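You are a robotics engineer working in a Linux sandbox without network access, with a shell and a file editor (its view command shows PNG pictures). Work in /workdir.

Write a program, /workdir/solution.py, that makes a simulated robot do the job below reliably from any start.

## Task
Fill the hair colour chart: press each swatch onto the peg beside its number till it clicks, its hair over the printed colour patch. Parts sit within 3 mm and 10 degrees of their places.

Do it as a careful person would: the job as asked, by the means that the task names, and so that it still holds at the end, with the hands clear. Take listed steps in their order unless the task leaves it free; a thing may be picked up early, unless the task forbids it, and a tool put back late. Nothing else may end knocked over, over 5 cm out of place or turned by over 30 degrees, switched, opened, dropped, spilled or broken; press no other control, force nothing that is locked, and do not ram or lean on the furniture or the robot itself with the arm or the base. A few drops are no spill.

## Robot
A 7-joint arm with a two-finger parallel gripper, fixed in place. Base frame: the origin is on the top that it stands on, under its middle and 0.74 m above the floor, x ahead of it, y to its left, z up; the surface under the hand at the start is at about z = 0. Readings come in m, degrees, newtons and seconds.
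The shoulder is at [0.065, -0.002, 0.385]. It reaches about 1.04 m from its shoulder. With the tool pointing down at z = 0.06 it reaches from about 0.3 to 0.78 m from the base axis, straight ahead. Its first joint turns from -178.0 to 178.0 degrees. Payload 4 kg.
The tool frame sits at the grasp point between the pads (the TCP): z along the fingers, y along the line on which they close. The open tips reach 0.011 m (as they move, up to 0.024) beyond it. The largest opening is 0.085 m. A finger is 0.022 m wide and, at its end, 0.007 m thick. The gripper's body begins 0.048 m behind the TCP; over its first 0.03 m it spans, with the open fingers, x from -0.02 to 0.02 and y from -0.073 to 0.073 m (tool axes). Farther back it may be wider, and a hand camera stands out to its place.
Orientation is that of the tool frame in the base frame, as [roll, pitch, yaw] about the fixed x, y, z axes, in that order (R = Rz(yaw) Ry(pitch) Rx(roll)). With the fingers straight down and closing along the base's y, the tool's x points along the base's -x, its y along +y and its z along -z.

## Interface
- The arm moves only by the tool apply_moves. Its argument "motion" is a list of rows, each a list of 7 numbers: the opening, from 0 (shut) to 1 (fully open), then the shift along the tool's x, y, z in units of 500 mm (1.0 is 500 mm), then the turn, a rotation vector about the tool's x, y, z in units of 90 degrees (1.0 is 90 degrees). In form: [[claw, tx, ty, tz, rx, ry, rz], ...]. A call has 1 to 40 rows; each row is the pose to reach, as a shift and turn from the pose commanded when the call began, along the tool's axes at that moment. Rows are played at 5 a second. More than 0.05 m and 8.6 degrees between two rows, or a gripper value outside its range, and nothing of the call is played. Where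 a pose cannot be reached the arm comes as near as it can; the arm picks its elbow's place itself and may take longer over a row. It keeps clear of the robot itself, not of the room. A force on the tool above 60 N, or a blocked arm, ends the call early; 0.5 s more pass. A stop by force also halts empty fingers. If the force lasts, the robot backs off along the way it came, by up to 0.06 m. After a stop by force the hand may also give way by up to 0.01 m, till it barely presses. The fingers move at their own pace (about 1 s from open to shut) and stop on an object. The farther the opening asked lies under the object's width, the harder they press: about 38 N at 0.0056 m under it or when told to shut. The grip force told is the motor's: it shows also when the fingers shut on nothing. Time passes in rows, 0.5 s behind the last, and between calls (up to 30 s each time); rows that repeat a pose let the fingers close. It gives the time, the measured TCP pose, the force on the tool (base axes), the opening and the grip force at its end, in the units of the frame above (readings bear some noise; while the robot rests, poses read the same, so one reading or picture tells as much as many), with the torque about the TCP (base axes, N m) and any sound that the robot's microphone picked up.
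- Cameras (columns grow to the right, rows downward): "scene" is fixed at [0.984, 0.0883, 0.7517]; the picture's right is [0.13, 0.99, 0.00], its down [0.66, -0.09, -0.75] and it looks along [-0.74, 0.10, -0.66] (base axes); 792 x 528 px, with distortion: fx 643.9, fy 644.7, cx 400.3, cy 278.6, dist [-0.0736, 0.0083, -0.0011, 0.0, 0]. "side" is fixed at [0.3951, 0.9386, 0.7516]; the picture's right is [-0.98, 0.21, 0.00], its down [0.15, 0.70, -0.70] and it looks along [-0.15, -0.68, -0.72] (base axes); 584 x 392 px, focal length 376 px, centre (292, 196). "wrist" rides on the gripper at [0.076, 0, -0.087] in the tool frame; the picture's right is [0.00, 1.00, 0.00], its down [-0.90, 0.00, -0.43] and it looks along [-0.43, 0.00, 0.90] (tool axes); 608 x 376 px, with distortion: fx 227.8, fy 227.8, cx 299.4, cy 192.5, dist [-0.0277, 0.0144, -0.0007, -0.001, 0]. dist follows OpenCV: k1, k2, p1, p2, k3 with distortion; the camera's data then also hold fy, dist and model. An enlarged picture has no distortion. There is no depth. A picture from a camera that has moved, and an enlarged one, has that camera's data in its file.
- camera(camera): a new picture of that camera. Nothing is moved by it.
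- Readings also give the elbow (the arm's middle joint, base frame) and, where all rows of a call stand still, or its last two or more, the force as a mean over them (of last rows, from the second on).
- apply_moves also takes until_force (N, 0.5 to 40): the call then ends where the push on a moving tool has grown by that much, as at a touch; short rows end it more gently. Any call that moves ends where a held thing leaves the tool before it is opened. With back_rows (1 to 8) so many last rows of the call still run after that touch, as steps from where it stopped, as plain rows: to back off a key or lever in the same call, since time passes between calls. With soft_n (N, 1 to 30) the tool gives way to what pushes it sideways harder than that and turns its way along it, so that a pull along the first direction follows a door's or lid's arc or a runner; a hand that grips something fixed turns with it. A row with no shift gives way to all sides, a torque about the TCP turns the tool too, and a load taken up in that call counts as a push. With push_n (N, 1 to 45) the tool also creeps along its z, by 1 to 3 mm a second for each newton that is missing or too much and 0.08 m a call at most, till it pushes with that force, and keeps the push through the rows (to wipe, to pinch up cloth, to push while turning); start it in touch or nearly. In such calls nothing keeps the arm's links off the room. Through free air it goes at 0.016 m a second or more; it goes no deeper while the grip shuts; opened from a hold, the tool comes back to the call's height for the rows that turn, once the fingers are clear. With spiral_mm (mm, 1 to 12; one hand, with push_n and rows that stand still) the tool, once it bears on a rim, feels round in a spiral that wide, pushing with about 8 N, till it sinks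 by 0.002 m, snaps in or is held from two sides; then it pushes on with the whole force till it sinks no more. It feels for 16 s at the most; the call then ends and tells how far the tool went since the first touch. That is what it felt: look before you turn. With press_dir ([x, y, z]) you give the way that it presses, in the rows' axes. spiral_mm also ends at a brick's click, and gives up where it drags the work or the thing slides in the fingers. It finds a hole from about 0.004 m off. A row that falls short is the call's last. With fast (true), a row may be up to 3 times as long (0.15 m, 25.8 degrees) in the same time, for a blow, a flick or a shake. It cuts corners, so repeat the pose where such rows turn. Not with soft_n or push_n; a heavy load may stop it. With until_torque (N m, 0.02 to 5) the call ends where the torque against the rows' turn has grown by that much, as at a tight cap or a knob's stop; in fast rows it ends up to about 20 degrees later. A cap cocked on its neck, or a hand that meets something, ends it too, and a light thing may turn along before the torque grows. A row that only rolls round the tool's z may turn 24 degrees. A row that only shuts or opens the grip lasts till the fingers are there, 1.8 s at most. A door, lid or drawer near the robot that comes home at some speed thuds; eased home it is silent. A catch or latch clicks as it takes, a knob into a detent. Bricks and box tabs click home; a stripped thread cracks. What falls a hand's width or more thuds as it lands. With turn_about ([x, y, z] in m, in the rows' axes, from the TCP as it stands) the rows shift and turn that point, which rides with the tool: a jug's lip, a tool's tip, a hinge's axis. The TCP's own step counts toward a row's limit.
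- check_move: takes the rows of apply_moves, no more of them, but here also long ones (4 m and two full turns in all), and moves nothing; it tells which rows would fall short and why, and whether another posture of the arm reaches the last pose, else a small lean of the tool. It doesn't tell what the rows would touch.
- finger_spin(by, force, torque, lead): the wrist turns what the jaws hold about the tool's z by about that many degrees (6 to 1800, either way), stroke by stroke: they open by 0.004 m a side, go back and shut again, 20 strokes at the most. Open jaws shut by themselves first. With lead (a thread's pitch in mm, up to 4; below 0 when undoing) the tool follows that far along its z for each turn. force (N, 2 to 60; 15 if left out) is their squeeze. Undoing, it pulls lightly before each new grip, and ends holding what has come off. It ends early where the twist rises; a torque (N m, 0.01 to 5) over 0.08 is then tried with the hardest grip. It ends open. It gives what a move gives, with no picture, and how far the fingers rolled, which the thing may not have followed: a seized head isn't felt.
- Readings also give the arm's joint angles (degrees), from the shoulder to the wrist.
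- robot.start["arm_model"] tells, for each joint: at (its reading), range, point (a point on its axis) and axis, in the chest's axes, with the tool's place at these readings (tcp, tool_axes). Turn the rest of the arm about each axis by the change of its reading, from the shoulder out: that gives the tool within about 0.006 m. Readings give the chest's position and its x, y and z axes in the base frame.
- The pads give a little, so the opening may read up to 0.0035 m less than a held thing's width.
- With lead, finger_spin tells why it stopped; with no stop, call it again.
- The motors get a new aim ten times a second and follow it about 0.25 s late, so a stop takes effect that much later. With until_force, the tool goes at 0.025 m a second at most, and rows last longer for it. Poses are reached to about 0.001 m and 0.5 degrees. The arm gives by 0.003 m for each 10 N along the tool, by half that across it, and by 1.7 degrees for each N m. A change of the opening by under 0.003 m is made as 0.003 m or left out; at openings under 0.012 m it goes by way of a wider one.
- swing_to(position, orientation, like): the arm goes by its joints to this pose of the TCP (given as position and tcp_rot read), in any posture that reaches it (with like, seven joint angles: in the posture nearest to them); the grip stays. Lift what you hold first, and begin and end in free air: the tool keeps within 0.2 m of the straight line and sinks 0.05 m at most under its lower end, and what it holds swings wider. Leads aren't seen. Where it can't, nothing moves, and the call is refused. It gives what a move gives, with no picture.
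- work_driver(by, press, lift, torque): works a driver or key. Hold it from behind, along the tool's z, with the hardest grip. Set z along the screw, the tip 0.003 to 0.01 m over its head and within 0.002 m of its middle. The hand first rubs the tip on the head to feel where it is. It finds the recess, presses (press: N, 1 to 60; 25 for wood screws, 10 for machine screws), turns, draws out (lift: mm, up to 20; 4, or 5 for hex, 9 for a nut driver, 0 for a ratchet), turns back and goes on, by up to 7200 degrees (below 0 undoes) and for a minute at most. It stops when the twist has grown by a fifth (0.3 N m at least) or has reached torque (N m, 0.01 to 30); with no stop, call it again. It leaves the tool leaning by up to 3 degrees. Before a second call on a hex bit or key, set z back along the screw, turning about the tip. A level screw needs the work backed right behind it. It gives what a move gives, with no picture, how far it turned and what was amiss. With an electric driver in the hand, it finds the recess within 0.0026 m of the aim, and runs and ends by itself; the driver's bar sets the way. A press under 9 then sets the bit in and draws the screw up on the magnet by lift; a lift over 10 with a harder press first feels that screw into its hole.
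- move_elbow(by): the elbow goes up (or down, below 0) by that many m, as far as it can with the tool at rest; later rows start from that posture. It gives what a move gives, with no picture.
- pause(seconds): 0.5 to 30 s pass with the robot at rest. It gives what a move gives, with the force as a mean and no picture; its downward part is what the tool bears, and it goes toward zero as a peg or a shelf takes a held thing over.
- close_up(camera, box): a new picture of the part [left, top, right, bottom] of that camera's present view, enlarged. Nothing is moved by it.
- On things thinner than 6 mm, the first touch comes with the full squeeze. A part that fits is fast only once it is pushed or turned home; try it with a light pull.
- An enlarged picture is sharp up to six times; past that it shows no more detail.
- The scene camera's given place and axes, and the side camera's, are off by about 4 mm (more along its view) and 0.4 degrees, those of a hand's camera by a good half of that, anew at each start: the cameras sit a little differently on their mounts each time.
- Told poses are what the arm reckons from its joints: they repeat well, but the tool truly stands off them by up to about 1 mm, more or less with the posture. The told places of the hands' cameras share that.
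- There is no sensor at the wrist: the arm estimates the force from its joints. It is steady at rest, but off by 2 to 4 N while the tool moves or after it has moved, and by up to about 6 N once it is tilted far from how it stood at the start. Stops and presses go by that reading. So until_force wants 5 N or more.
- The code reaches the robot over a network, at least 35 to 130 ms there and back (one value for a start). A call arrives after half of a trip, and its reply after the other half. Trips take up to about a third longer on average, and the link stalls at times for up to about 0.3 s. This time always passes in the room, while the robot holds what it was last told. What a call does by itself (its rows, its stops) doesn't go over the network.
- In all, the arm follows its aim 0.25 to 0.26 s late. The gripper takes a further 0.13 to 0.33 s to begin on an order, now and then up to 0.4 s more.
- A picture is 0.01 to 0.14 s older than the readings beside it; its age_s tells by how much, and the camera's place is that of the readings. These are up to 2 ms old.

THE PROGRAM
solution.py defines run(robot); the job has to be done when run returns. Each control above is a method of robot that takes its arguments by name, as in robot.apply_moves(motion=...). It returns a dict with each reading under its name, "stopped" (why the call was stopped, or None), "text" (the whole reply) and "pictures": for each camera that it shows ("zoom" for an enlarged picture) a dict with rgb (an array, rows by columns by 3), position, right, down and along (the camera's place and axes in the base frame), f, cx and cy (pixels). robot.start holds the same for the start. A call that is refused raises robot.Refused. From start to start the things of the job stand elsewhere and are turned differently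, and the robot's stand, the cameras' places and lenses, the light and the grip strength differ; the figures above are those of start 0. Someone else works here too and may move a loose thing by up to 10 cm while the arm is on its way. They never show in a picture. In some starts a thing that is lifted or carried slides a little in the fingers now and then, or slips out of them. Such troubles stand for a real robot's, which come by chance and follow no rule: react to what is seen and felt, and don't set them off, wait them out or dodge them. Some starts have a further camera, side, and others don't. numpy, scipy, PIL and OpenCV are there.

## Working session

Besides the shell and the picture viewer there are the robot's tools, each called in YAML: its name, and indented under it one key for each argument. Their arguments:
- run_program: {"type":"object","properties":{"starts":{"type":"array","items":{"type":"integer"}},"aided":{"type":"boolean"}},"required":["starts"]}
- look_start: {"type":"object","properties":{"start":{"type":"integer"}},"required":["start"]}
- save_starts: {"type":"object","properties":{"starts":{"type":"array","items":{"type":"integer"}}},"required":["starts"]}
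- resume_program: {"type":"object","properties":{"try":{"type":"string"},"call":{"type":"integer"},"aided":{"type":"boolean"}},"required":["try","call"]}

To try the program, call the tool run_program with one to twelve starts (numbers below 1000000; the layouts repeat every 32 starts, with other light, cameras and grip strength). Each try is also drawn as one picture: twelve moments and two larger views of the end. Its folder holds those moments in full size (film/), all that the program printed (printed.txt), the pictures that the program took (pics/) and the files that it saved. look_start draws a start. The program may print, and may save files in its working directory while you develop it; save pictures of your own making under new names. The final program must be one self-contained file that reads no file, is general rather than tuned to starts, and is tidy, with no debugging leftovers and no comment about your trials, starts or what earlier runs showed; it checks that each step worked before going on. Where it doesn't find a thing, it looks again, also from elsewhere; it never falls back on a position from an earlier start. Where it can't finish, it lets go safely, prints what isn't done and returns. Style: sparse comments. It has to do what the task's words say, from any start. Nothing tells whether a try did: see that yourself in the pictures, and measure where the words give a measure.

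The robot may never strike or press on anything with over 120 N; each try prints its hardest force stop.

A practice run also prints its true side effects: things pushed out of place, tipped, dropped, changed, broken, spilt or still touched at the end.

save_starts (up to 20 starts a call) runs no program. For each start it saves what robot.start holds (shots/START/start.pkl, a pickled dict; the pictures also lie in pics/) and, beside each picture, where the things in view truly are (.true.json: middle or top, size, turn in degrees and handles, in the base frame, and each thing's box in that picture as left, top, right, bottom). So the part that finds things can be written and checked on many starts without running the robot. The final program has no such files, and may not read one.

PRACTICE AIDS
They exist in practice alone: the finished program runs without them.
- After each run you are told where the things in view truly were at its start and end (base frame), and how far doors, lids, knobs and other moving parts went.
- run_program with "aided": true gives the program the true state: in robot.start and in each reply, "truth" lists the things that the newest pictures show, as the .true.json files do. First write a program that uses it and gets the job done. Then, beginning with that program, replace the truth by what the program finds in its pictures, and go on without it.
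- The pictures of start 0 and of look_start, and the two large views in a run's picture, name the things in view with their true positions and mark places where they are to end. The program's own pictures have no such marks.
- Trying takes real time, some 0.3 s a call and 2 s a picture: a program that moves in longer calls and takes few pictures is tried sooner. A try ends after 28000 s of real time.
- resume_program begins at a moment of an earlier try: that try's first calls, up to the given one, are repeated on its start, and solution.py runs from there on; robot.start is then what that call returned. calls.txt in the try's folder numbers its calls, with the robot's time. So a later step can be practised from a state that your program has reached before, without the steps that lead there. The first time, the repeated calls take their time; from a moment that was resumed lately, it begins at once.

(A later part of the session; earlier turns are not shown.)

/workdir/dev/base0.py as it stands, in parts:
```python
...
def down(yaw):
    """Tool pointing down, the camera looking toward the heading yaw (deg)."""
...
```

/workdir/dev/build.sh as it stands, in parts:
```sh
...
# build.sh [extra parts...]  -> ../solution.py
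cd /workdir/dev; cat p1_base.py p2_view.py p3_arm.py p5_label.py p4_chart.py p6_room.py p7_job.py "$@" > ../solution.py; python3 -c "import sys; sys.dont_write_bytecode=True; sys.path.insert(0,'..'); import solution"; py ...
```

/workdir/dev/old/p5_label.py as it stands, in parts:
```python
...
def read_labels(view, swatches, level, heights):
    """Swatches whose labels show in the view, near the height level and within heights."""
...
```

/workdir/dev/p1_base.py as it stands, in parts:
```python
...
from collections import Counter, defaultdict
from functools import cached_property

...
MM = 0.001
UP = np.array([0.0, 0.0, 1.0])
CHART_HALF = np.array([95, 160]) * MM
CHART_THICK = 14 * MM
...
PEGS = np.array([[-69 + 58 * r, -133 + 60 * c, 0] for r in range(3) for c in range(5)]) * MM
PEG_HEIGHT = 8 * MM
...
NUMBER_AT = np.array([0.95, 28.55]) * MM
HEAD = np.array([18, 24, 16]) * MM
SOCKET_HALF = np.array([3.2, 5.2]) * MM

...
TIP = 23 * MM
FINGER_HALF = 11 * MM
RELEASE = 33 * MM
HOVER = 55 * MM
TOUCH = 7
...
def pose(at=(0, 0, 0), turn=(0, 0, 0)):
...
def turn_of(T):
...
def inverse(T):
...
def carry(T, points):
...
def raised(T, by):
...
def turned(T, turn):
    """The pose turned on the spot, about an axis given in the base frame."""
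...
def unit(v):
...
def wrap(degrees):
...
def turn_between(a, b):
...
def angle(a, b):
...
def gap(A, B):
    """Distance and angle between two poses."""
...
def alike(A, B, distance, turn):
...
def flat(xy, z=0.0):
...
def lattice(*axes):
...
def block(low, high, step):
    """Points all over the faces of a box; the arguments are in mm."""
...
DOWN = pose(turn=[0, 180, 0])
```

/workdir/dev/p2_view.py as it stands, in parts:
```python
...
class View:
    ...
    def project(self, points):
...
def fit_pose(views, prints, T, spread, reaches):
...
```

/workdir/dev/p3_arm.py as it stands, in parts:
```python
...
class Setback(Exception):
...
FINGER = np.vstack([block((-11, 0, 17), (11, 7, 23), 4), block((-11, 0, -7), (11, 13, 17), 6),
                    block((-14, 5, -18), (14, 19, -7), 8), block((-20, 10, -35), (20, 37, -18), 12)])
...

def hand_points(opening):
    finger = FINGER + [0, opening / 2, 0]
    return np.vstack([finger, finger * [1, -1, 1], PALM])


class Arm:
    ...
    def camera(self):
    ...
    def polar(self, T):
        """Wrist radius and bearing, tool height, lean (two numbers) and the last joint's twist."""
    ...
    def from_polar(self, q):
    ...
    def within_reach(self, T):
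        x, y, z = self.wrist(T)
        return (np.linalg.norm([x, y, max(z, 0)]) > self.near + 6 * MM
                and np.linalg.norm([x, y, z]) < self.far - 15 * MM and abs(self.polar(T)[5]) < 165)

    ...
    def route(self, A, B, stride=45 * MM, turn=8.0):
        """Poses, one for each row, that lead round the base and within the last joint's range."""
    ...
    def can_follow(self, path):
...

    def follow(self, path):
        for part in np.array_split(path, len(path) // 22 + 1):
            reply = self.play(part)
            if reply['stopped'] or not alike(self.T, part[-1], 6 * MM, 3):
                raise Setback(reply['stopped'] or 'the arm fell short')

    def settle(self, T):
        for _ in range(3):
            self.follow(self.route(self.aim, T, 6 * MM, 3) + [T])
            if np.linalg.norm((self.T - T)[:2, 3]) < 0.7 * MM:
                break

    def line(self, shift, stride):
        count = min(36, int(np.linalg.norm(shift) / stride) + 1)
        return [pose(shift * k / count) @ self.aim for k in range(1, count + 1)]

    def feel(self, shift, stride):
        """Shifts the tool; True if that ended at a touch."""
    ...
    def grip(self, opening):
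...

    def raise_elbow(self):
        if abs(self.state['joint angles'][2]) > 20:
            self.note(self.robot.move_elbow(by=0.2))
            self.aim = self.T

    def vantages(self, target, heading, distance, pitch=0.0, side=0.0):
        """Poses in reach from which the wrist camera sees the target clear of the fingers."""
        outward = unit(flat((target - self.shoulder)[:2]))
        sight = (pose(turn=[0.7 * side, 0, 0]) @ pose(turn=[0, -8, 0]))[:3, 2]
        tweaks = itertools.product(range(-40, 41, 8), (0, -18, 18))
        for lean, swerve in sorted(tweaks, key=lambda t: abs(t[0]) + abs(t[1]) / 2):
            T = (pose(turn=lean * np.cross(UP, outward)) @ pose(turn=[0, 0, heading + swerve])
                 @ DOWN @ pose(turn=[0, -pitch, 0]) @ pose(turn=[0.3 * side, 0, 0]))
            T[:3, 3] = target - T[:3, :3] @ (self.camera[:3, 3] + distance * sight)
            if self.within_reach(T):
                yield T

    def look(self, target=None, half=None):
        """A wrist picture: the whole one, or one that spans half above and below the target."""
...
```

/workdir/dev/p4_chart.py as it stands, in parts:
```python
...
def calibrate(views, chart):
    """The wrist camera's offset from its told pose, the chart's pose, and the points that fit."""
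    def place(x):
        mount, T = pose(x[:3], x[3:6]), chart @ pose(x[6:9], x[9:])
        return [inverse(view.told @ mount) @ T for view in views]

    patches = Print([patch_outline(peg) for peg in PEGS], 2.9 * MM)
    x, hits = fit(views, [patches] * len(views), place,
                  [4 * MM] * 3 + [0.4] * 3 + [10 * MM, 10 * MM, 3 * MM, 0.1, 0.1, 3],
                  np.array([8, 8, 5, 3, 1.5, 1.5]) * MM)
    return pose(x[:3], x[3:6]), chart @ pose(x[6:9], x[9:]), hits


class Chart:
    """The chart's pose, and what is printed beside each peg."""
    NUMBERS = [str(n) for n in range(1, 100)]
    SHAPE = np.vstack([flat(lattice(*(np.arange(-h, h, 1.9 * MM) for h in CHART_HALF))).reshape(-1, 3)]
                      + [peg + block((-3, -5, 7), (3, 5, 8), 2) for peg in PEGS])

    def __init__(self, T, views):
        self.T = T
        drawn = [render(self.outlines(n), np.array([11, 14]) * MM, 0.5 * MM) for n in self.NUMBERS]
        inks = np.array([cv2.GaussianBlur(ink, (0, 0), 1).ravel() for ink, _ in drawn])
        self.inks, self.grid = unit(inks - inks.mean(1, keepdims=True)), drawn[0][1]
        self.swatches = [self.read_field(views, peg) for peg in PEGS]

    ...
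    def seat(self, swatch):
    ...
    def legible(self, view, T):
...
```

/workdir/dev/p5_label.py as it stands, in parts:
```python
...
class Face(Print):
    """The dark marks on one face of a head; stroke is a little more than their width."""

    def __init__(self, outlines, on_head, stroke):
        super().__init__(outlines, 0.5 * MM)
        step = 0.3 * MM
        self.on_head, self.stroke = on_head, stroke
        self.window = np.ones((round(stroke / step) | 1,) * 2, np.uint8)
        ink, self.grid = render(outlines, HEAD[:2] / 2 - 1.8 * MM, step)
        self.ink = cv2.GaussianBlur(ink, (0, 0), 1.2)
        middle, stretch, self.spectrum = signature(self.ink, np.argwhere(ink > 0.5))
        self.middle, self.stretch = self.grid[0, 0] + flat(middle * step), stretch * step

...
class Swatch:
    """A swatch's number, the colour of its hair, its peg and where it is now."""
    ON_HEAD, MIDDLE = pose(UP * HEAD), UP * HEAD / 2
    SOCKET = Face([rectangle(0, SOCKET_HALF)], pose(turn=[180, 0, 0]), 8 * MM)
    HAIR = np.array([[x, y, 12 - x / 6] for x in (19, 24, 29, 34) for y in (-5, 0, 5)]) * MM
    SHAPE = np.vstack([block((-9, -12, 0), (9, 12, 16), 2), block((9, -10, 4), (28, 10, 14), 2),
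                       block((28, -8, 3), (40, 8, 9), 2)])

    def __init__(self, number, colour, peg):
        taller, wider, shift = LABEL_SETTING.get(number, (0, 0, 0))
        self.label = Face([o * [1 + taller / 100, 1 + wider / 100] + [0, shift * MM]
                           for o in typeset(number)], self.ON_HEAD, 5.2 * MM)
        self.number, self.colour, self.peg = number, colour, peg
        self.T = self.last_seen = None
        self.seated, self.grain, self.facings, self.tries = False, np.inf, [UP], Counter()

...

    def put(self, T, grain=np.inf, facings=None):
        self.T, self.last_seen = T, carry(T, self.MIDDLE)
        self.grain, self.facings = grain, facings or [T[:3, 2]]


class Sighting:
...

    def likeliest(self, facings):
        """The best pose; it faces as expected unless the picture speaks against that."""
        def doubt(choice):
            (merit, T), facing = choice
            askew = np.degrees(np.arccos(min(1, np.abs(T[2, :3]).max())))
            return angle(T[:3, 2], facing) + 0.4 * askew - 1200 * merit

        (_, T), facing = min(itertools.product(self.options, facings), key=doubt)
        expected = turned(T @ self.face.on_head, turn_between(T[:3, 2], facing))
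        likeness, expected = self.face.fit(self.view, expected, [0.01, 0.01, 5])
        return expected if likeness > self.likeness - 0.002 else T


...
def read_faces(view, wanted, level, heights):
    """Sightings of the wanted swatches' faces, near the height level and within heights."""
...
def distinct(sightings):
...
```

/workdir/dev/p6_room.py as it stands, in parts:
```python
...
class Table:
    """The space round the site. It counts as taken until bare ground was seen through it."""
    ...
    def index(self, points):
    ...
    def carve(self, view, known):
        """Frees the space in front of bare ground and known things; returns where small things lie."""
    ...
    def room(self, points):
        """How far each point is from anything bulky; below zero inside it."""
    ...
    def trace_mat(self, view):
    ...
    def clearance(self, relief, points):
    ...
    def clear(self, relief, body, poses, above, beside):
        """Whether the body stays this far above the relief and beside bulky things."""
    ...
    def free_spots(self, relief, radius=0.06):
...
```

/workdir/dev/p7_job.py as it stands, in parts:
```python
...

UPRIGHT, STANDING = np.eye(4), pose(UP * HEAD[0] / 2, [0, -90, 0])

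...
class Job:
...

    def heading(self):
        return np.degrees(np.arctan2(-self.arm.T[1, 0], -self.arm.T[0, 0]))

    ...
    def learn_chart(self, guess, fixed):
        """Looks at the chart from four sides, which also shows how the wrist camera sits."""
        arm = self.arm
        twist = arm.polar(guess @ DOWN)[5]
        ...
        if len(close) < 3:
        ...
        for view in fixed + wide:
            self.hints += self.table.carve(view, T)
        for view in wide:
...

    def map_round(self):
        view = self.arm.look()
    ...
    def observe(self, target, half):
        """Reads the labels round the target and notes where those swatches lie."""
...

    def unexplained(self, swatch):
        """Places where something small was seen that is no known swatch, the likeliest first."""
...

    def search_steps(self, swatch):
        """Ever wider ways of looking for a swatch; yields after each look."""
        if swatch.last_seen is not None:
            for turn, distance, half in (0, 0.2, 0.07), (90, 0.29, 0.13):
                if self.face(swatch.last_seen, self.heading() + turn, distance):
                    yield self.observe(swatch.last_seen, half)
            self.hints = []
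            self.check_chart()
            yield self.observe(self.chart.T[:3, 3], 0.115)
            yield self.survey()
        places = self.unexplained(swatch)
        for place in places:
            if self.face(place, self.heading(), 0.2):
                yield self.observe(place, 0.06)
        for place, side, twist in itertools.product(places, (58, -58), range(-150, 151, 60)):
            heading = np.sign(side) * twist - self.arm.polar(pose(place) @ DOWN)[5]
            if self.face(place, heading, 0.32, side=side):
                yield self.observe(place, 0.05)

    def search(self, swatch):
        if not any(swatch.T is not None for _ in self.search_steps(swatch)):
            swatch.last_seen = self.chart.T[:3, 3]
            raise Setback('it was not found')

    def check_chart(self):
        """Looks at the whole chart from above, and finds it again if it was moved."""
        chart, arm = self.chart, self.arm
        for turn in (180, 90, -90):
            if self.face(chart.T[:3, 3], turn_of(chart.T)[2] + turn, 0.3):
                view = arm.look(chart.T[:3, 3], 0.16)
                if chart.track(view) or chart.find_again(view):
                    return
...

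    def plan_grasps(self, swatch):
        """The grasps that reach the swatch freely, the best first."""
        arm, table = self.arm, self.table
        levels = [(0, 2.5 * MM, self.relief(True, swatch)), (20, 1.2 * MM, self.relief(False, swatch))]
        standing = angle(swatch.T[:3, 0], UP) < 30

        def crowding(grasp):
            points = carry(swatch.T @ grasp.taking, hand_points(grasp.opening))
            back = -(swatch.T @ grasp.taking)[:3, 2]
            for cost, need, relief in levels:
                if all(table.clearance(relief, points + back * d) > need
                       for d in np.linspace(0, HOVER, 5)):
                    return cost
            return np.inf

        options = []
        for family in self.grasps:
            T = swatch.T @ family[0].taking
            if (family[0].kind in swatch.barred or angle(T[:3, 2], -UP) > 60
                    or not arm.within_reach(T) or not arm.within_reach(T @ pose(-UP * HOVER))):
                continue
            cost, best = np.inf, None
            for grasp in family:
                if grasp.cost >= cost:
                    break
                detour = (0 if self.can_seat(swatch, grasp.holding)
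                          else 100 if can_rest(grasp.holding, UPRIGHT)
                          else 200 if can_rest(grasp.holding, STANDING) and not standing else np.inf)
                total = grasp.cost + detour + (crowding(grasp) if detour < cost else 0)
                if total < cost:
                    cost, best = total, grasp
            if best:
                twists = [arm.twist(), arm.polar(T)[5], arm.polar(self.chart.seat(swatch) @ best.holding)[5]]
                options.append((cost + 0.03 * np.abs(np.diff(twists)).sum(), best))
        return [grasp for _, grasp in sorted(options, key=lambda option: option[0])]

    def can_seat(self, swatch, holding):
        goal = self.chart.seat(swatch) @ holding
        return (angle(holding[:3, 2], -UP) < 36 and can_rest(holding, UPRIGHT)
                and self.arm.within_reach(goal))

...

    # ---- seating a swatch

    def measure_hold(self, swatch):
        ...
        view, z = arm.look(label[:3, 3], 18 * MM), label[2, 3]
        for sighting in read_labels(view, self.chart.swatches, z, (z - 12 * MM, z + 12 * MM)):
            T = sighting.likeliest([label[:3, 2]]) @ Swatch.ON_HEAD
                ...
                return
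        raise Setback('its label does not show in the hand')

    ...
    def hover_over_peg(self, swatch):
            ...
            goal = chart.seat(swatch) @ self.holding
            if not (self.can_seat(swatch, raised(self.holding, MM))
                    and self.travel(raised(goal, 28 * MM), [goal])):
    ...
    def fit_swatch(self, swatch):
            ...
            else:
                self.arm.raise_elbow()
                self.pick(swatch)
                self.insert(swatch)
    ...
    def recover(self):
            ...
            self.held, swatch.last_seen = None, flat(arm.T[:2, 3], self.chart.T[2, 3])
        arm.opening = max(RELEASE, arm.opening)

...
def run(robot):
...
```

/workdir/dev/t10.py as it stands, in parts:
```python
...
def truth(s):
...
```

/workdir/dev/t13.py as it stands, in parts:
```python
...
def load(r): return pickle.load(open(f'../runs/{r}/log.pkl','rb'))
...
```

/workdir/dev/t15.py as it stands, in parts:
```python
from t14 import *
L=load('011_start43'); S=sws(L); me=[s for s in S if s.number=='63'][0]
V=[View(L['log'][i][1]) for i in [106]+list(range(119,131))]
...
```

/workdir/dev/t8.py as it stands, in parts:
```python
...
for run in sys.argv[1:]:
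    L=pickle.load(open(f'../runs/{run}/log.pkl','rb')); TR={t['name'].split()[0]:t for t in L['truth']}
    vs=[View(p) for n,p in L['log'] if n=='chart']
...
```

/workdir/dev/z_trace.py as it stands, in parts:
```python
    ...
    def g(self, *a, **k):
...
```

```bash
cd /workdir/dev
python3 - <<'E'
s=open('p1_base.py').read()
s=s.replace("[3.2, 5.2]","[3.08, 5.05]")
open('p1_base.py','w').write(s)

s=open('p5_label.py').read()
s=s.replace('''    """The dark marks on one face of a head; stroke is a little more than their width."""

    def __init__(self, outlines, on_head, stroke):''','''    """The dark marks on one face of a head.

    stroke is a little more than their width, sag the face's slope when it lies uppermost.
    """

    def __init__(self, outlines, on_head, stroke, sag):''')
s=s.replace("self.on_head, self.stroke = on_head, stroke","self.on_head, self.stroke, self.sag = on_head, stroke, sag")
s=s.replace("pose(turn=[180, 0, 0]), 8 * MM)","pose(turn=[180, 0, 0]), 8 * MM, 0.32)").replace("self.ON_HEAD, 5.2 * MM)","self.ON_HEAD, 5.2 * MM, 0.06)")
s=s.replace('''block((9, -10, 4), (28, 10, 14), 2),
                       block((28, -8, 3), (40, 8, 9), 2)])''','''block((9, -10, 4), (20, 10, 13), 2),
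                       block((20, -10, 3), (30, 10, 10), 2), block((30, -8, 2), (40, 8, 6), 2)])''')
s=s.replace("[x, y, 12 - x / 6]","[x, y, 11.5 - x / 6]")
s=s.replace('''        (_, T), facing = min(''','''        facings = facings or [self.face.on_head[2, 2] * unit(UP + self.face.sag * unit(flat(T[:2, 0])))
                              for _, T in self.options]
        (_, T), facing = min(''')
s=s.replace("def likeliest(self, facings):","def likeliest(self, facings=None):")
s=s.replace("self.facings, self.tries = False, np.inf, [UP], Counter()","self.facings, self.tries = False, np.inf, None, Counter()")
s=s.replace('''    def put(self, T, grain=np.inf, facings=None):''','''    def put(self, T, grain=np.inf, others=()):''')
s=s.replace("grain, facings or [T[:3, 2]]","grain, [T[:3, 2]] + [n for n in others if angle(n, T[:3, 2]) > 25]")
open('p5_label.py','w').write(s)

s=open('p3_arm.py').read()
s=s.replace('''def hand_points(opening):
    finger = FINGER + [0, opening / 2, 0]
''','''def hand_points(opening):
    finger = FINGER + [0, opening / 2, -shortening(opening)]
''').replace('''def hand_points(''','''def shortening(opening):
    """How far the fingers draw back as they open."""
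    return 2.3 * (opening - 12 * MM) ** 2


def hand_points(''')
a=s.index("    def follow("); b=s.index("    def line(")
s=s[:a]+'''    def follow(self, path):
        """False if the arm fell short."""
        for part in np.array_split(path, len(path) // 22 + 1):
            if stopped := self.play(part)['stopped']:
                raise Setback(stopped)
            if not alike(self.T, part[-1], 6 * MM, 3):
                return False
        return True

    def settle(self, T):
        for _ in range(3):
            if not self.follow(self.route(self.aim, T, 6 * MM, 3) + [T]):
                raise Setback('the arm fell short')
            if np.linalg.norm((self.T - T)[:2, 3]) < 0.7 * MM:
                break

'''+s[b:]
a=s.index("    def raise_elbow("); b=s.index("    def vantages(")
s=s[:a]+'''    def contortion(self):
        """Zero with the elbow up and the forearm unrolled; from about one on, joints run out."""
        joints = self.state['joint angles']
        return max(abs(joints[2]) / 40, abs(joints[4]) / 80)

    def swing(self, T):
        """Goes to a high pose by the joints, into the plainest posture."""
        _, bearing, *_, twist = self.polar(T).tolist()
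        reply = self.note(self.robot.swing_to(
            position=T[:3, 3].tolist(), like=[bearing, 25, 0, 105, 0, 50, twist],
            orientation=Rotation.from_matrix(T[:3, :3]).as_euler('xyz', degrees=True).tolist()))
        self.aim = self.T
        if reply['stopped']:
            raise Setback(reply['stopped'])

'''+s[b:]
s=s.replace("self.near + 6 * MM","self.near + 10 * MM")
open('p3_arm.py','w').write(s)

s=open('p4_chart.py').read()
s=s.replace('''    SHAPE = np.vstack([flat(lattice(*(np.arange(-h, h, 1.9 * MM) for h in CHART_HALF))).reshape(-1, 3)]
''','''    SHAPE = np.vstack([block(flat(-CHART_HALF, -CHART_THICK) / MM, flat(CHART_HALF) / MM, 1.9)]
''')
open('p4_chart.py','w').write(s)

s=open('p7_job.py').read()
def swap(a,b,new):
    global s
    i=s.index(a); j=s.index(b,i); s=s[:i]+new+s[j:]
swap("UPRIGHT, STANDING =","    def heading(",'''# The ways a swatch can lie, each with the trouble of getting it from there to its peg.
RESTS = [(100, np.eye(4)), (200, pose(UP * HEAD[0] / 2, [0, -90, 0])),
         (230, pose(UP * HEAD[1] / 2, [90, 0, 0])), (230, pose(UP * HEAD[1] / 2, [-90, 0, 0])),
         (330, pose(UP * HEAD[2], [180, 0, 0]))]

# What the jaws can close on: its middle (they close along y), its width and a cost.
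HOLDS = {'head': (pose(Swatch.MIDDLE), HEAD[1], 0),
         'faces': (pose(Swatch.MIDDLE, [90, 0, 0]), HEAD[2], 0),
         'hair': (pose([20 * MM, 0, 8 * MM]), 20 * MM, 20),
         'ends': (pose([15.5 * MM, 0, 6 * MM], [0, 0, 90]), 49 * MM, 40)}


class Grasp:
    """A way to hold a swatch; bite is how far the fingertips pass the middle of the part held."""

    def __init__(self, part, pitch, flip, bite, shift):
        middle, self.width, cost = HOLDS[part]
        self.part, self.kind = part, (part, pitch, flip)
        self.seats = part == 'head' and abs(pitch) < 36
        self.opening = self.width + (7 if self.seats else 11) * MM
        self.holding = (middle @ pose(turn=[0, pitch, 0])
                        @ pose([shift * MM, 0, TIP - shortening(self.width) - bite * MM], [0, 0, flip]) @ DOWN)
        self.cost = cost + 0.6 * (4 - bite) ** 2 + 2 * abs(4 - bite) + 0.25 * shift ** 2

    @cached_property
    def rest(self):
        """The best way for the swatch to lie when it is set down from this grasp, and its cost."""
        hand = carry(self.holding, hand_points(self.opening))
        return next(((cost, rest) for cost, rest in RESTS if carry(rest, hand)[:, 2].min() > 0
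                     and angle((rest @ self.holding)[:3, 2], -UP) < 50), (np.inf, None))


def all_grasps():
    """For each way of turning the hand, its grasps."""
    pitches = (*range(-32, 33, 8), *range(45, 316, 15))
    return [[Grasp(*kind, bite, shift) for bite in (4, 2, 0, -2) for shift in (0, -4, 4, -8, 8)]
            for kind in itertools.product(HOLDS, pitches, (0, 180))]


class Job:
    def __init__(self, robot):
        self.robot, self.arm = robot, Arm(robot)
        self.chart = self.table = self.held = self.grasp = self.holding = None
        self.hints = []
        self.grasps = all_grasps()

    # ---- getting about

    def things(self, without=None):
        swatches = [self.chart.seat(s) if s.seated else s.T for s in self.chart.swatches if s is not without]
        return [carry(self.chart.T, Chart.SHAPE)] + [carry(T, Swatch.SHAPE) for T in swatches if T is not None]

    def way(self, goal):
        """Up, across at the lowest clear height, and down."""
        arm = self.arm
        body = hand_points(max(arm.opening, arm.state['width']))
        if self.held:
            body = np.vstack([body, carry(inverse(self.holding), Swatch.SHAPE)])
        relief = self.table and self.table.relief(self.things(), 2 * MM)
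        for height in (0.077, 0.11, 0.15, 0.19, 0.24):
            up, over = (raised(T, max(0, height - T[2, 3])) for T in (arm.aim, goal))
            if self.table and self.table.clear(relief, body, arm.route(up, over, 10 * MM, 5), 8 * MM, 8 * MM):
                break
        path, last = [], arm.aim
        for T, stride in (up, 20 * MM), (over, 45 * MM), (goal, 20 * MM):
            if not alike(last, T, MM, 1):
                path, last = path + arm.route(last, T, stride) + [T], T
        return path[:-1] + [goal]

    def unwind(self):
        """Lifts the hand well clear and puts the arm into its plainest posture."""
        arm = self.arm
        radius, bearing, *_, twist = arm.polar(arm.aim)
        high, plain = (arm.from_polar([np.clip(radius, 0.36, 0.5), bearing, 0.28, 0, 0, np.clip(twist, -end, end)])
                       for end in (165, 110))
        arm.follow(self.way(high))
        if arm.T[2, 3] > 0.22:
            with suppress(self.robot.Refused):
                arm.swing(plain)

    def travel(self, goal, then=()):
        """False if the arm can't get to the goal and go on from there."""
        def attempt():
            path = self.way(goal)
            return self.arm.can_follow(path + list(then)) and self.arm.follow(path)

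        if attempt():
            return True
        if self.arm.contortion() < 0.5:
            return False
        self.unwind()
        return attempt()

    def face(self, target, heading, distance, **slant):
        poses = (T for more in (0, 0.06, 0.12) for T in self.arm.vantages(target, heading, distance + more, **slant))
        if self.table:
            relief, body = self.table.relief(self.things(), 6 * MM), hand_points(self.arm.opening)
            poses = (T for T in poses if self.table.clear(relief, body, [T], 10 * MM, 20 * MM))
        for T in itertools.islice(poses, 10):
            try:
                if self.travel(T):
                    return True
            except Setback:
                if self.held:
                    raise
        return False

''')
s=s.replace("self.table.carve(view, T)","self.table.carve(view, self.things())")
swap("    def map_round(","    def unexplained(",'''    def observe(self, target, half, upset=None):
        """Notes the swatches round the target by their labels, and an upset one by its socket."""
        chart, view = self.chart, self.arm.look(target, half)
        printed = [s.peg + flat(NUMBER_AT) for s in chart.legible(view, chart.T)]
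        pegs = [s.peg + UP * PEG_HEIGHT / 2 for s in chart.swatches]
        sightings = []
        for wanted, lookalikes in (({s: s.label for s in chart.swatches}, printed),
                                   ({upset: Swatch.SOCKET}, pegs))[:2 if upset else 1]:
            pixels = view.project(carry(chart.T, np.reshape(lookalikes, (-1, 3))))
            sightings += [s for s in read_faces(view, wanted, target[2], (0.008, 0.055))
                          if not any(map(s.covers, pixels))]
        return [s.swatch for s in distinct(sightings) if not s.swatch.seated and self.note(s)]

    def note(self, sighting):
        swatch, grain = sighting.swatch, sighting.grain
        known = swatch.T is not None and np.linalg.norm(sighting.at - swatch.last_seen) < 28 * MM
        if not known and swatch.T is not None and sighting.likeness < 0.95:
            return False
        if not known or grain < max(1.3 * swatch.grain, 0.4 * MM):
            T = sighting.likeliest(swatch.facings if known else None)
            # A distant face's depth is vague: slide it along the line of sight until it rests.
            play = max(0, 20 * grain - 3 * MM)
            afloat = self.table.clearance(self.table.relief(self.things()[:1], 0), carry(T, Swatch.SHAPE))
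            if afloat > -0.03:
                T = pose(sighting.sight * np.clip(afloat, -play, play)) @ T
            swatch.put(T, grain, [option[:3, 2] for _, option in sighting.options])
        return True

    def scan(self, target, half):
        self.observe(target, half)
        view = self.arm.look()
        self.hints += self.table.carve(view, self.things())
        self.table.trace_mat(view)

    def survey(self):
        site, arm = self.table.site, self.arm
        twist = arm.polar(site @ DOWN)[5]
        for end in sorted((1, -1), key=lambda e: abs(wrap(twist - 90 * e) - arm.twist())):
            for along, heading in (0.26, -90 * end), (0.41, -90 * end), (0.36, 180):
                target = carry(site, [0.01, along * end, 0])
                if self.face(target, turn_of(site)[2] + heading, 0.29):
                    self.scan(target, 0.115)

''')
swap("    def search_steps(","    def check_chart(",'''    def search_steps(self, swatch):
        """Ever wider ways of looking for a swatch; yields after each."""
        if swatch.last_seen is not None:
            for turn, distance, half in (0, 0.2, 0.07), (90, 0.29, 0.13):
                if self.face(swatch.last_seen, self.heading() + turn, distance):
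                    yield self.observe(swatch.last_seen, half, swatch)
            self.hints = []
            self.check_chart()
            yield self.observe(self.chart.T[:3, 3], 0.115, swatch)
            yield self.survey()
        places = self.unexplained(swatch) + [carry(self.chart.T, [0, y, 0]) for y in (-0.1, 0, 0.1)]
        for place in places:
            if self.face(place, self.heading(), 0.2):
                yield self.observe(place, 0.07, swatch)
        for place in places:
            yield self.look_round(place, swatch)

    def look_round(self, place, swatch):
        """Looks at a place from all sides, until the swatch has shown twice."""
        shown = 0
        for side, twist in itertools.product((58, -58), range(-150, 151, 60)):
            heading = np.sign(side) * twist - self.arm.polar(pose(place) @ DOWN)[5]
            if shown < 2 and self.face(place, heading, 0.32, side=side):
                shown += swatch in self.observe(place, 0.06, swatch)

    def search(self, swatch):
        if not any(swatch.T is not None for _ in self.search_steps(swatch)):
            swatch.last_seen = self.chart.T[:3, 3]
            raise Setback('it was not found')

''')
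swap("    def plan_grasps(","    # ---- seating",'''    def plan_grasps(self, swatch):
        """Yields the grasps that reach the swatch freely, the best first."""
        arm, table = self.arm, self.table
        wide, narrow = (table.relief(self.things(swatch), margin * MM) for margin in (6, 2))
        margins = [(0, wide, 2.5, 20), (20, narrow, 1.2, 8), (70, narrow, 1.2, 1)]
        options = []
        for family in self.grasps:
            T = swatch.T @ family[0].holding
            lean = angle(T[:3, 2], -UP)
            if lean > 60 or not arm.within_reach(T) or not arm.within_reach(T @ pose(-UP * HOVER)):
                continue
            direct = family[0].seats and self.can_seat(swatch, family[0].holding)
            last = self.chart.seat(swatch) @ family[0].holding if direct else T
            slant = 90 - abs(90 - self.slant(family[0].holding))
            cost = (0.4 * lean + max(0, slant - 55) + 30 * swatch.tries[family[0].kind]
                    + 0.3 * direct * angle(last[:3, 2], -UP)
                    + 0.03 * np.abs(np.diff([arm.twist(), arm.polar(T)[5], arm.polar(last)[5]])).sum())
            for grasp in family:
                detour = 0 if direct and grasp.rest[1] is UPRIGHT else grasp.rest[0]
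                options += [(cost + grasp.cost + detour + extra, grasp, *margin) for extra, *margin in margins]
        offered = set()
        for cost, grasp, relief, above, beside in sorted(options, key=lambda option: option[0]):
            if cost < np.inf and grasp.kind not in offered:
                way = [swatch.T @ grasp.holding @ pose(-UP * back) for back in np.linspace(0, HOVER, 6)]
                way += [raised(way[-1], by) for by in (0.02, 0.05, 0.08)]
                if table.clear(relief, hand_points(grasp.opening), way, above * MM, beside * MM):
                    offered.add(grasp.kind)
                    yield grasp

    def slant(self, holding):
        """The angle at which the wrist camera sees the label of a swatch that is held like this."""
        return angle(unit((holding @ self.arm.camera)[:3, 3] - UP * HEAD), UP)

    def can_seat(self, swatch, holding):
        return (angle(holding[:3, 2], -UP) < 40 and self.slant(holding) < 66
                and self.arm.within_reach(self.chart.seat(swatch) @ holding))

    def confirm(self, swatch, halves=(0.055, 0.022)):
        """Measures the swatch again from where the hand is, if label or socket face the camera."""
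        slant = angle(swatch.T[:3, 2], unit((self.arm.T @ self.arm.camera)[:3, 3] - swatch.last_seen))
        upset = swatch if slant > 90 else None
        if abs(slant - 90) > 35 and not all(swatch in self.observe(swatch.last_seen, half, upset) for half in halves):
            swatch.T = None
            raise Setback('it is no longer where it was')

    def pick(self, swatch):
        arm = self.arm
        if arm.contortion() > 1:
            self.unwind()
        for looks in range(4):
            for grasp in itertools.islice(self.plan_grasps(swatch), 25):
                goal, near, hover = (swatch.T @ grasp.holding @ pose(-UP * back)
                                     for back in (0, 20 * MM, HOVER))
                ready, arm.opening = looks and arm.state['width'] > grasp.opening - 2 * MM, grasp.opening
                if ready and alike(arm.T, hover, 20 * MM, 18):
                    path = arm.route(arm.aim, near, 5 * MM, 3) + arm.route(near, goal, 3.5 * MM)
                    if arm.can_follow(path):
                        return self.take(swatch, grasp, path, hover)
                elif self.travel(hover, [goal]):
                    break
            else:
                break
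            self.confirm(swatch)
        heading = self.heading()
        for turn, side in (0, 0), (60, 40), (120, -40), (180, 40), (240, -40):
            if self.face(swatch.last_seen, heading + turn, 0.25, side=side):
                self.scan(swatch.last_seen, 0.05)
        raise Setback('the hand has no room round it')

    def take(self, swatch, grasp, path, hover):
        arm = self.arm
        swatch.tries[grasp.kind] += 1
        arm.play(path, until_force=TOUCH + 1)
        arrived = alike(arm.T, path[-1], 3 * MM, 3)
        if arrived and grasp.part == 'ends' and abs(swatch.T[2, 2]) > 0.7:
            arm.feel(-UP * 7 * MM, 1.4 * MM)  # the hair's tip lies on the ground
        if arrived and abs(arm.grip(0) - grasp.width) < 4 * MM:
            self.held, self.grasp = swatch, grasp
            self.holding, swatch.T = inverse(swatch.T) @ arm.T, None
        else:
            arm.grip(grasp.opening)
        if not self.held or angle(hover[:3, 2], -UP) > 10:
            lifted = raised(arm.aim, 4 * MM)
            arm.follow([lifted] + arm.route(lifted, hover, 15 * MM))
        if not self.held:
            raise Setback('the jaws missed it' if arrived else 'the hand touched something')

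    def let_go(self, swatch):
        arm = self.arm
        swatch.put(arm.T @ inverse(self.holding))
        self.held = None
        arm.grip(arm.state['width'] + RELEASE)
        arm.play(arm.line(UP * 30 * MM, 12 * MM))

    def set_down(self, swatch):
        """Lays the swatch on open ground, as near to upright as this grasp allows."""
        arm, table = self.arm, self.table
        relief, body = table.relief(self.things(), 6 * MM), hand_points(self.grasp.opening)
        spots = table.free_spots(relief)
        radii = np.linalg.norm((spots - arm.shoulder)[:, :2], axis=1)
        costs = (np.linalg.norm(spots - arm.T[:3, 3], axis=1) + 3 * np.abs(radii - 0.45)
                 - 6 * np.minimum(table.room(spots + UP * 0.1), 0.16))
        for spot in spots[np.argsort(costs)[:30]]:
            goals = [pose(spot, UP * (turn_of(self.chart.T) + turn)) @ self.grasp.rest[1] @ self.holding
                     for turn in (0, 45, -45, 90, -90, 135, -135, 180)]
            if self.grasp.rest[1] is not UPRIGHT:  # the next grasp comes from the opposite side
                goals.sort(key=lambda T: abs(T[:2, 2] @ (spot - arm.shoulder)[:2]))
            for goal in goals:
                if (arm.within_reach(goal) and table.clear(relief, body, [goal], -6 * MM, 20 * MM)
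                        and self.travel(raised(goal, 14 * MM), [goal])):
                    arm.feel(-UP * 20 * MM, 2 * MM)
                    return self.let_go(swatch)
        raise Setback('there is no free place to lay it down')

''')
s=s.replace("RESTS = [(100, np.eye(4)),","RESTS = [(100, UPRIGHT),").replace("# The ways a swatch can lie","UPRIGHT = np.eye(4)\n\n# The ways a swatch can lie")
swap("        for sighting in read_labels(view, self.chart.swatches, z,","        raise Setback('its label does",'''        for sighting in distinct(read_faces(view, self.chart.labels, z, (z - 12 * MM, z + 12 * MM))):
            T = sighting.likeliest([label[:3, 2]]) @ Swatch.ON_HEAD
            if sighting.swatch is swatch and gap(T, label)[0] < 15 * MM:
                jaws = arm.T[:3, 1] * np.sign(arm.T[:3, 1] @ T[:3, 1])
                if angle(T[:3, 1], jaws) < 5:
                    T, _ = fit_pose([view], [swatch.label], turned(T, turn_between(T[:3, 1], jaws)),
                                    [3 * MM] * 3 + [0.03, 3, 1], [MM, 0.7 * MM])
                self.holding = Swatch.ON_HEAD @ inverse(T) @ arm.T
                return
''')
s=s.replace("{s: s.label for s in chart.swatches}","chart.labels")
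s=s.replace("if not (self.can_seat(swatch, raised(self.holding, MM))","if not (self.grasp.seats and self.can_seat(swatch, self.holding)")
s=s.replace("                self.arm.raise_elbow()\n","")
s=s.replace("arm.opening = max(RELEASE, arm.opening)","arm.opening = max(HEAD[1] + RELEASE, arm.opening)")
open('p7_job.py','w').write(s)
s=open('p1_base.py').read()
s=s.replace("RELEASE = 33 * MM","RELEASE = 9 * MM").replace("from functools","from contextlib import suppress\nfrom functools")
open('p1_base.py','w').write(s)
s=open('p4_chart.py').read()
s=s.replace("for peg in PEGS]\n\n    @static","for peg in PEGS]\n        self.labels = {swatch: swatch.label for swatch in self.swatches}\n\n    @static")
open('p4_chart.py','w').write(s)
E
cat > rp.py <<'E'
"""replay(run): a Job with chart, table and swatches from a run's logged pictures"""
import os; os.chdir('/workdir/dev')
exec(''.join(open(f).read() for f in 'p1_base.py p2_view.py p3_arm.py p5_label.py p4_chart.py p6_room.py p7_job.py'.split()))
import pickle,time,sys,json,glob,types
from mont import mont
np.set_printoptions(suppress=True,linewidth=160,precision=3)
def D(T): return None if T is None else f"{np.round(T[:3,3]*1000,1)} tilt{angle(T[:3,2],UP):.1f} yaw{np.degrees(np.arctan2(T[1,0],T[0,0])):.0f}"
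def replay(run,upto=21):
    L=pickle.load(open(f'../runs/{run}/log.pkl','rb')); n=int(run.split('start')[1])%32
    j=Job(types.SimpleNamespace(start=pickle.load(open(f'../shots/{n}/start.pkl','rb'))))
    V=[View(p) for _,p in L['log'][:upto]]
    fixed=[View(dict(json.load(open(f)),rgb=cv2.imread(f[:-4]+'png')[...,::-1])) for f in glob.glob(f'../runs/{run}/pics/000_s*.json')]
    j.chart=Chart(L['site'],V[1:9:2]); j.table=Table(L['site'])
    for v in fixed+V[2:9:2]: j.hints+=j.table.carve(v,j.things())
    for v in V[2:9:2]: j.table.trace_mat(v)
    for k in range(9,upto-1,2):
        pair=sorted(V[k:k+2],key=lambda v:v.f[0]); j.arm.look=lambda *a:pair.pop()
        j.scan(L['site'][:3,3],0)
    j.L=L; j.sw={s.number:s for s in j.chart.swatches}
    return j
E
cat > t16.py <<'E'
from rp import *
for r in sys.argv[1:]:
    t=time.process_time(); j=replay('011_start'+r); print('==',r,time.process_time()-t)
    for s in j.chart.swatches:
        if s.T is None: print(s.number,'unseen',j.unexplained(s)); continue
        t=time.process_time(); G=list(itertools.islice(j.plan_grasps(s),1)); t=time.process_time()-t
        if not G or G[0].kind[:2]!=('head',0) or G[0].cost>0:
            G=list(itertools.islice(j.plan_grasps(s),3))
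            print(s.number,D(s.T),f'{t:.1f}s',[(*g.kind,round(g.cost)) for g in G])
        s.seated=True
E
./build.sh; python3 t16.py 46 49 52 19 4
```

```text
1459 ../solution.pyTraceback (most recent call last):
  File "/workdir/dev/t16.py", line 3, in <module>
    t=time.process_time(); j=replay('011_start'+r); print('==',r,time.process_time()-t)
                             ~~~~~~^^^^^^^^^^^^^^^
  File "/workdir/dev/rp.py", line 13, in replay
    j.chart=Chart(L['site'],V[1:9:2]); j.table=Table(L['site'])
            ~~~~~^^^^^^^^^^^^^^^^^^^^
  File "<string>", line 762, in __init__
  File "<string>", line 785, in read_field
rp.Setback: a number on the chart is unreadable
```

```bash
cd /workdir/dev; python3 - <<'E'
s=open('rp.py').read()
s=s.replace("    j.chart=Chart(","    j.arm.mount=calibrate(V[1:9:2],L['site'])[0]\n    for v in V[:9]: v.T=v.told@j.arm.mount\n    j.chart=Chart(")
open('rp.py','w').write(s)
E
python3 t16.py 46 49 52 19 4
```

```text
== 46 6.395130803
1 [450.5 -96.3   5.7] tilt22.9 yaw67 0.9s [('hair', 24, 180, 58), ('hair', 45, 0, 70), ('hair', 32, 180, 70)]
8 [368.9 111.3   8.9] tilt3.4 yaw5 0.0s [('head', -8, 0, 0), ('head', 0, 180, 0), ('head', -8, 180, 0)]
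10 [377.8 690.1   9.4] tilt3.4 yaw32 0.0s [('head', -16, 0, 0), ('head', -16, 180, 0), ('head', -24, 180, 4)]
39 [241.8  66.3   9.1] tilt3.4 yaw-66 0.0s [('head', 24, 0, 10), ('head', 32, 0, 10), ('head', 24, 180, 10)]
45 [279.4  -1.6   9.6] tilt3.4 yaw-0 0.0s [('head', 8, 180, 10), ('head', 16, 180, 6), ('head', 24, 180, 10)]
52 [260.6 -46.8   9.5] tilt3.4 yaw-18 0.0s [('head', 8, 180, 0), ('head', 16, 180, 0), ('hair', 8, 180, 20)]
== 49 6.464853905
1 [ 374.8 -191.5   11. ] tilt8.9 yaw21 1.2s []
4 [387.6 -17.4   8.9] tilt1.1 yaw-77 0.1s [('head', 16, 180, 4), ('head', 16, 0, 4), ('head', 24, 0, 6)]
7 [359.5 448.4   9.5] tilt3.4 yaw-22 0.1s [('head', 8, 180, 0), ('head', 8, 0, 0), ('head', 16, 180, 4)]
8 unseen [array([0.479, 0.082, 0.017]), array([0.461, 0.721, 0.017]), array([-0.178,  0.133,  0.017])]
26 [310.9 423.4   9.1] tilt3.4 yaw-86 0.1s [('head', 8, 180, 0), ('head', 8, 0, 0), ('head', 16, 180, 4)]
34 [177.9 453.1   3.5] tilt11.8 yaw-32 0.1s [('head', 0, 180, 6), ('head', 8, 180, 6), ('head', 0, 0, 6)]
39 [230.4 -45.8   8.8] tilt3.4 yaw4 0.0s [('head', 16, 180, 6), ('head', 24, 180, 10), ('hair', 8, 180, 26)]
45 [ 230.2 -101.9    9.4] tilt3.4 yaw-1 0.0s [('head', 16, 180, 4), ('head', 16, 0, 4), ('head', 24, 0, 10)]
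52 [ 229.8 -157.9    9.3] tilt3.4 yaw8 0.0s [('head', 8, 180, 0), ('head', 16, 180, 0), ('head', 8, 0, 0)]
57 [230.6  10.2   8.4] tilt3.4 yaw-2 0.0s [('head', 16, 180, 6), ('head', 24, 180, 10), ('hair', 16, 180, 30)]
== 52 7.369684146000001
1 [ 185.  -196.8    7.6] tilt3.4 yaw-42 0.3s [('ends', 8, 180, 58), ('ends', 0, 180, 40), ('ends', 16, 180, 62)]
4 [ 328.4 -181.2    1.8] tilt12.4 yaw152 0.1s [('head', 8, 0, 6), ('head', 16, 0, 16), ('head', 0, 0, 0)]
7 [679.5 167.5   2.2] tilt12.5 yaw75 0.1s [('head', 0, 180, 6), ('head', 8, 180, 6), ('head', -8, 180, 6)]
10 [706.4 323.4   7.7] tilt3.4 yaw-42 0.0s [('head', -8, 0, 0), ('head', -8, 180, 0), ('head', -16, 0, 0)]
39 [210.8 -86.3   7.7] tilt3.4 yaw89 0.0s [('head', -32, 180, 4), ('head', -32, 0, 16), ('hair', -32, 180, 38)]
45 [161.3 -93.2   7.5] tilt3.4 yaw-47 0.1s [('ends', 45, 0, 74), ('hair', 32, 180, 70), ('hair', 45, 180, 58)]
52 [ 140.5 -129.4    7.8] tilt3.4 yaw-85 0.1s [('ends', 45, 0, 74), ('ends', 32, 180, 62), ('ends', 24, 180, 74)]
57 [240.9 -14.6   7.6] tilt3.4 yaw-48 0.0s [('head', 16, 0, 4), ('head', 16, 180, 4), ('head', 24, 0, 10)]
71 [ 224.8 -157.3    7.6] tilt3.4 yaw-41 0.0s [('head', 8, 180, 0), ('head', 16, 180, 4), ('head', 24, 180, 10)]
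== 19 6.724009497999997
1 [ 370.1 -107.6    8.4] tilt3.4 yaw4 0.4s [('ends', 8, 180, 58), ('ends', 0, 180, 46), ('ends', 16, 180, 62)]
4 [440.9  14.1   8.8] tilt15.6 yaw-23 0.1s [('head', -8, 0, 0), ('head', 0, 0, 0), ('head', -8, 180, 0)]
26 [356.8 450.1   8.7] tilt3.4 yaw-177 0.1s [('head', 0, 180, 34), ('head', -8, 180, 34), ('head', 0, 0, 34)]
39 unseen [array([ 0.233, -0.028,  0.016]), array([0.235, 0.119, 0.016]), array([0.242, 0.188, 0.016])]
48 [234.4 599.3   5.4] tilt22.1 yaw-122 0.0s [('head', -8, 180, 6), ('head', -8, 0, 6), ('head', 0, 180, 18)]
52 [ 274.2 -149.2    4.9] tilt20.7 yaw117 0.0s [('head', 8, 0, 6), ('head', 0, 0, 10), ('hair', 0, 0, 38)]
== 4 7.738517842999997
1 [ 331.2 -167.6   11.6] tilt10.4 yaw-129 0.6s [('head', -32, 180, 6), ('head', 315, 180, 10), ('head', -32, 0, 6)]
4 [348.  -33.9   9.1] tilt19.6 yaw59 0.1s [('head', 24, 180, 4), ('head', 24, 0, 4), ('head', 32, 0, 10)]
7 [230.  475.5  11.4] tilt9.8 yaw-9 0.1s [('head', 8, 0, 6), ('head', 8, 180, 6), ('head', 16, 0, 10)]
8 [303.2  21.9   9.1] tilt3.4 yaw-99 0.0s [('head', -16, 0, 4), ('head', -16, 180, 4), ('head', -24, 180, 6)]
26 [285.9 398.2   9.5] tilt3.4 yaw23 0.1s [('head', 16, 0, 18), ('head', 16, 180, 18), ('head', 24, 180, 18)]
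34 [170.6 441.4   9.2] tilt3.4 yaw77 0.0s [('head', 8, 180, 4), ('head', 16, 180, 6), ('head', 24, 180, 10)]
39 [179.7 -45.7   9.2] tilt3.4 yaw5 0.0s [('head', 24, 180, 10), ('head', 32, 180, 10), ('hair', 24, 180, 42)]
45 [ 209.7 -112.7    9.5] tilt3.4 yaw89 0.0s [('head', -24, 180, 4), ('head', -32, 180, 4), ('head', -24, 0, 4)]
52 [ 137.1 -142.8    7. ] tilt24.1 yaw-66 0.0s [('head', 24, 180, 18), ('hair', 24, 180, 26), ('hair', 32, 0, 30)]
57 [179.5  10.8   8.6] tilt3.4 yaw-1 0.0s [('head', 24, 180, 10), ('head', 32, 180, 16), ('hair', 24, 180, 42)]
```

```bash
cd /workdir/dev; python3 - <<'E'
s=open('p3_arm.py').read()
i=s.index("PALM ="); j=s.index("def shortening")
s=s[:i]+'''PALM = np.vstack([block((-20, -58, -47), (20, 58, -35), 12), block((-20, -66, -62), (20, 66, -47), 12),
                  block((-22, -73, -85), (22, 73, -62), 12), block((-54, -43, -142), (43, 43, -78), 16),
                  block((43, -16, -122), (99, 16, -87), 12), block((-47, -47, -172), (80, 47, -142), 16),
                  block((-45, -45, -300), (45, 45, -172), 23)])


'''+s[j:]
open('p3_arm.py','w').write(s)
s=open('p7_job.py').read()
s=s.replace("def __init__(self, part, pitch, flip, bite, shift):","def __init__(self, part, pitch, roll, flip, bite, shift):")
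s=s.replace("(part, pitch, flip)\n","(part, pitch, roll, flip)\n")
s=s.replace("(7 if self.seats else 11) * MM","(7 + abs(roll) / 5 if self.seats else 11) * MM")
s=s.replace("middle @ pose(turn=[0, pitch, 0])\n","middle @ pose(turn=[0, pitch, 0]) @ pose(turn=[roll, 0, 0])\n")
s=s.replace("self.cost = cost + 0.6","self.cost = cost + abs(roll) + 0.6")
i=s.index("    return [[Grasp(*kind"); j=s.index("class Job")
s=s[:i]+'''    kinds = itertools.chain(itertools.product(HOLDS, pitches, [0], (0, 180)),
                            itertools.product(['head'], range(-32, 33, 8), (-14, -7, 7, 14), (0, 180)))
    return [[Grasp(*kind, bite, shift) for bite in (4, 2.5, 1, -0.5, -2) for shift in (0, -4, 4, -8, 8)]
            for kind in kinds]


'''+s[j:]
open('p7_job.py','w').write(s)
E
cat > t17.py <<'E'
from rp import *
j=replay('011_start49'); s=j.sw['1']; tb=j.table
print(D(inverse(tb.site)@s.T), (inverse(tb.site)@s.T)[:3,2])
for z in (0.005,0.02,0.04,0.06,0.08,0.1,0.12,0.16):
    print(z,np.round(tb.room(carry(tb.frame,[[0.08,y/1000,z] for y in range(-445,-395,5)]))*1000))
nar=tb.relief(j.things(s),2*MM)
print(tb.clearance(tb.relief(j.things(s),0),carry(s.T,Swatch.SHAPE)))
R=[]
for f in j.grasps:
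    T=s.T@f[0].holding
    if angle(T[:3,2],-UP)>60: continue
    for g in f:
        p=carry(s.T@g.holding,hand_points(g.opening)); a,b=tb.clearance(nar,p)*1000,tb.room(p).min()*1000
        R.append((round(min(a,b),1),round(a,1),round(b,1),g.kind,round(g.cost),j.arm.within_reach(T),g.rest[0]))
for r in sorted(R,reverse=True)[:12]: print(*r)
E
python3 t17.py
```

```text
[  82.3 -400.7  -11.8] tilt8.9 yaw21 [-0.14   0.066  0.988]
0.005 [-3. -3. -3.  1.  4.  7. 12. 17. 22. 26.]
0.02 [-3. -3. -3. -3.  1.  6. 11. 16. 21. 26.]
0.04 [-3. -3. -3. -3.  1.  6. 11. 16. 21. 26.]
0.06 [-3. -3. -3. -3.  1.  6. 11. 16. 21. 26.]
0.08 [-3. -3. -3.  1.  4.  8. 12. 17. 22. 27.]
0.1 [-3. -3. -3.  2.  7. 12. 17. 22. 27. 32.]
0.12 [-3. -3. -3.  2.  7. 12. 17. 22. 27. 32.]
0.16 [-3. -2.  3.  8. 12. 17. 21. 25. 30. 34.]
-6.70687747354147e-05
6.5 6.5 9.3 ('ends', 45, 0, 0) 90 False 100
6.5 6.5 7.2 ('ends', 45, 0, 0) 67 False 100
6.0 8.0 6.0 ('ends', 32, 0, 180) 90 False 100
6.0 8.0 6.0 ('ends', 32, 0, 0) 90 False 100
5.9 5.9 8.3 ('ends', 45, 0, 0) 77 False 100
5.9 5.9 7.4 ('ends', 24, 0, 180) 78 False 100
5.9 5.9 6.2 ('ends', 45, 0, 0) 60 False 100
5.1 6.8 5.1 ('ends', 32, 0, 180) 77 False 100
5.1 6.8 5.1 ('ends', 32, 0, 0) 77 False 100
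5.1 6.5 5.1 ('ends', 45, 0, 0) 56 False 100
4.9 4.9 9.3 ('ends', 45, 0, 180) 90 False 100
4.8 4.8 9.0 ('ends', 32, 0, 180) 78 False 100
```

```bash
cd /workdir/dev; python3 - <<'E'
from t10 import *
for s in (14,17,12,16,22,24,31): print(s,[ (t['centre'],t['size'],t['yaw']) for t in truth(s) if 'black' in t['name']])
E
sed -i 's/^nar=/s.put(pose([*s.T[:2,3],0.0094],[0,0,21])@pose(turn=[0,3.5,0]))\nnar=/; s/^for r in sorted(R,reverse=True)\[:12\]/for r in sorted([r for r in R if r[5]],reverse=True)[:12]/' t17.py; python3 t17.py | tail -12
```

```text
14 [([0.459, -0.085, 0.011], [0.024, 0.049, 0.016], 153.0)]
17 [([0.387, -0.185, 0.016], [0.024, 0.049, 0.016], 110.0)]
12 [([0.418, -0.08, 0.016], [0.024, 0.049, 0.016], -119.0)]
16 [([0.41, -0.168, 0.012], [0.024, 0.049, 0.016], 124.0)]
22 [([0.412, -0.083, 0.016], [0.024, 0.049, 0.016], 61.0)]
24 [([0.43, -0.074, 0.016], [0.024, 0.049, 0.016], 111.0)]
31 [([0.389, -0.142, 0.015], [0.024, 0.049, 0.016], 149.0)]
8.2 8.4 8.2 ('ends', 45, 0, 180) 90 True 100
8.2 8.4 8.2 ('ends', 45, 0, 0) 90 True 100
7.4 7.4 8.1 ('ends', 32, 0, 180) 78 True 100
7.4 7.4 8.1 ('ends', 32, 0, 0) 78 True 100
7.2 9.4 7.2 ('ends', 45, 0, 180) 77 True 100
7.2 9.4 7.2 ('ends', 45, 0, 0) 77 True 100
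6.9 6.9 7.9 ('ends', 24, 0, 180) 74 True 100
6.3 6.3 8.3 ('ends', 16, 0, 180) 90 True 100
6.2 8.4 6.2 ('ends', 45, 0, 180) 67 True 100
6.2 8.4 6.2 ('ends', 45, 0, 0) 67 True 100
6.1 6.1 7.3 ('ends', 32, 0, 180) 65 True 100
6.1 6.1 7.3 ('ends', 32, 0, 0) 65 True 100
```

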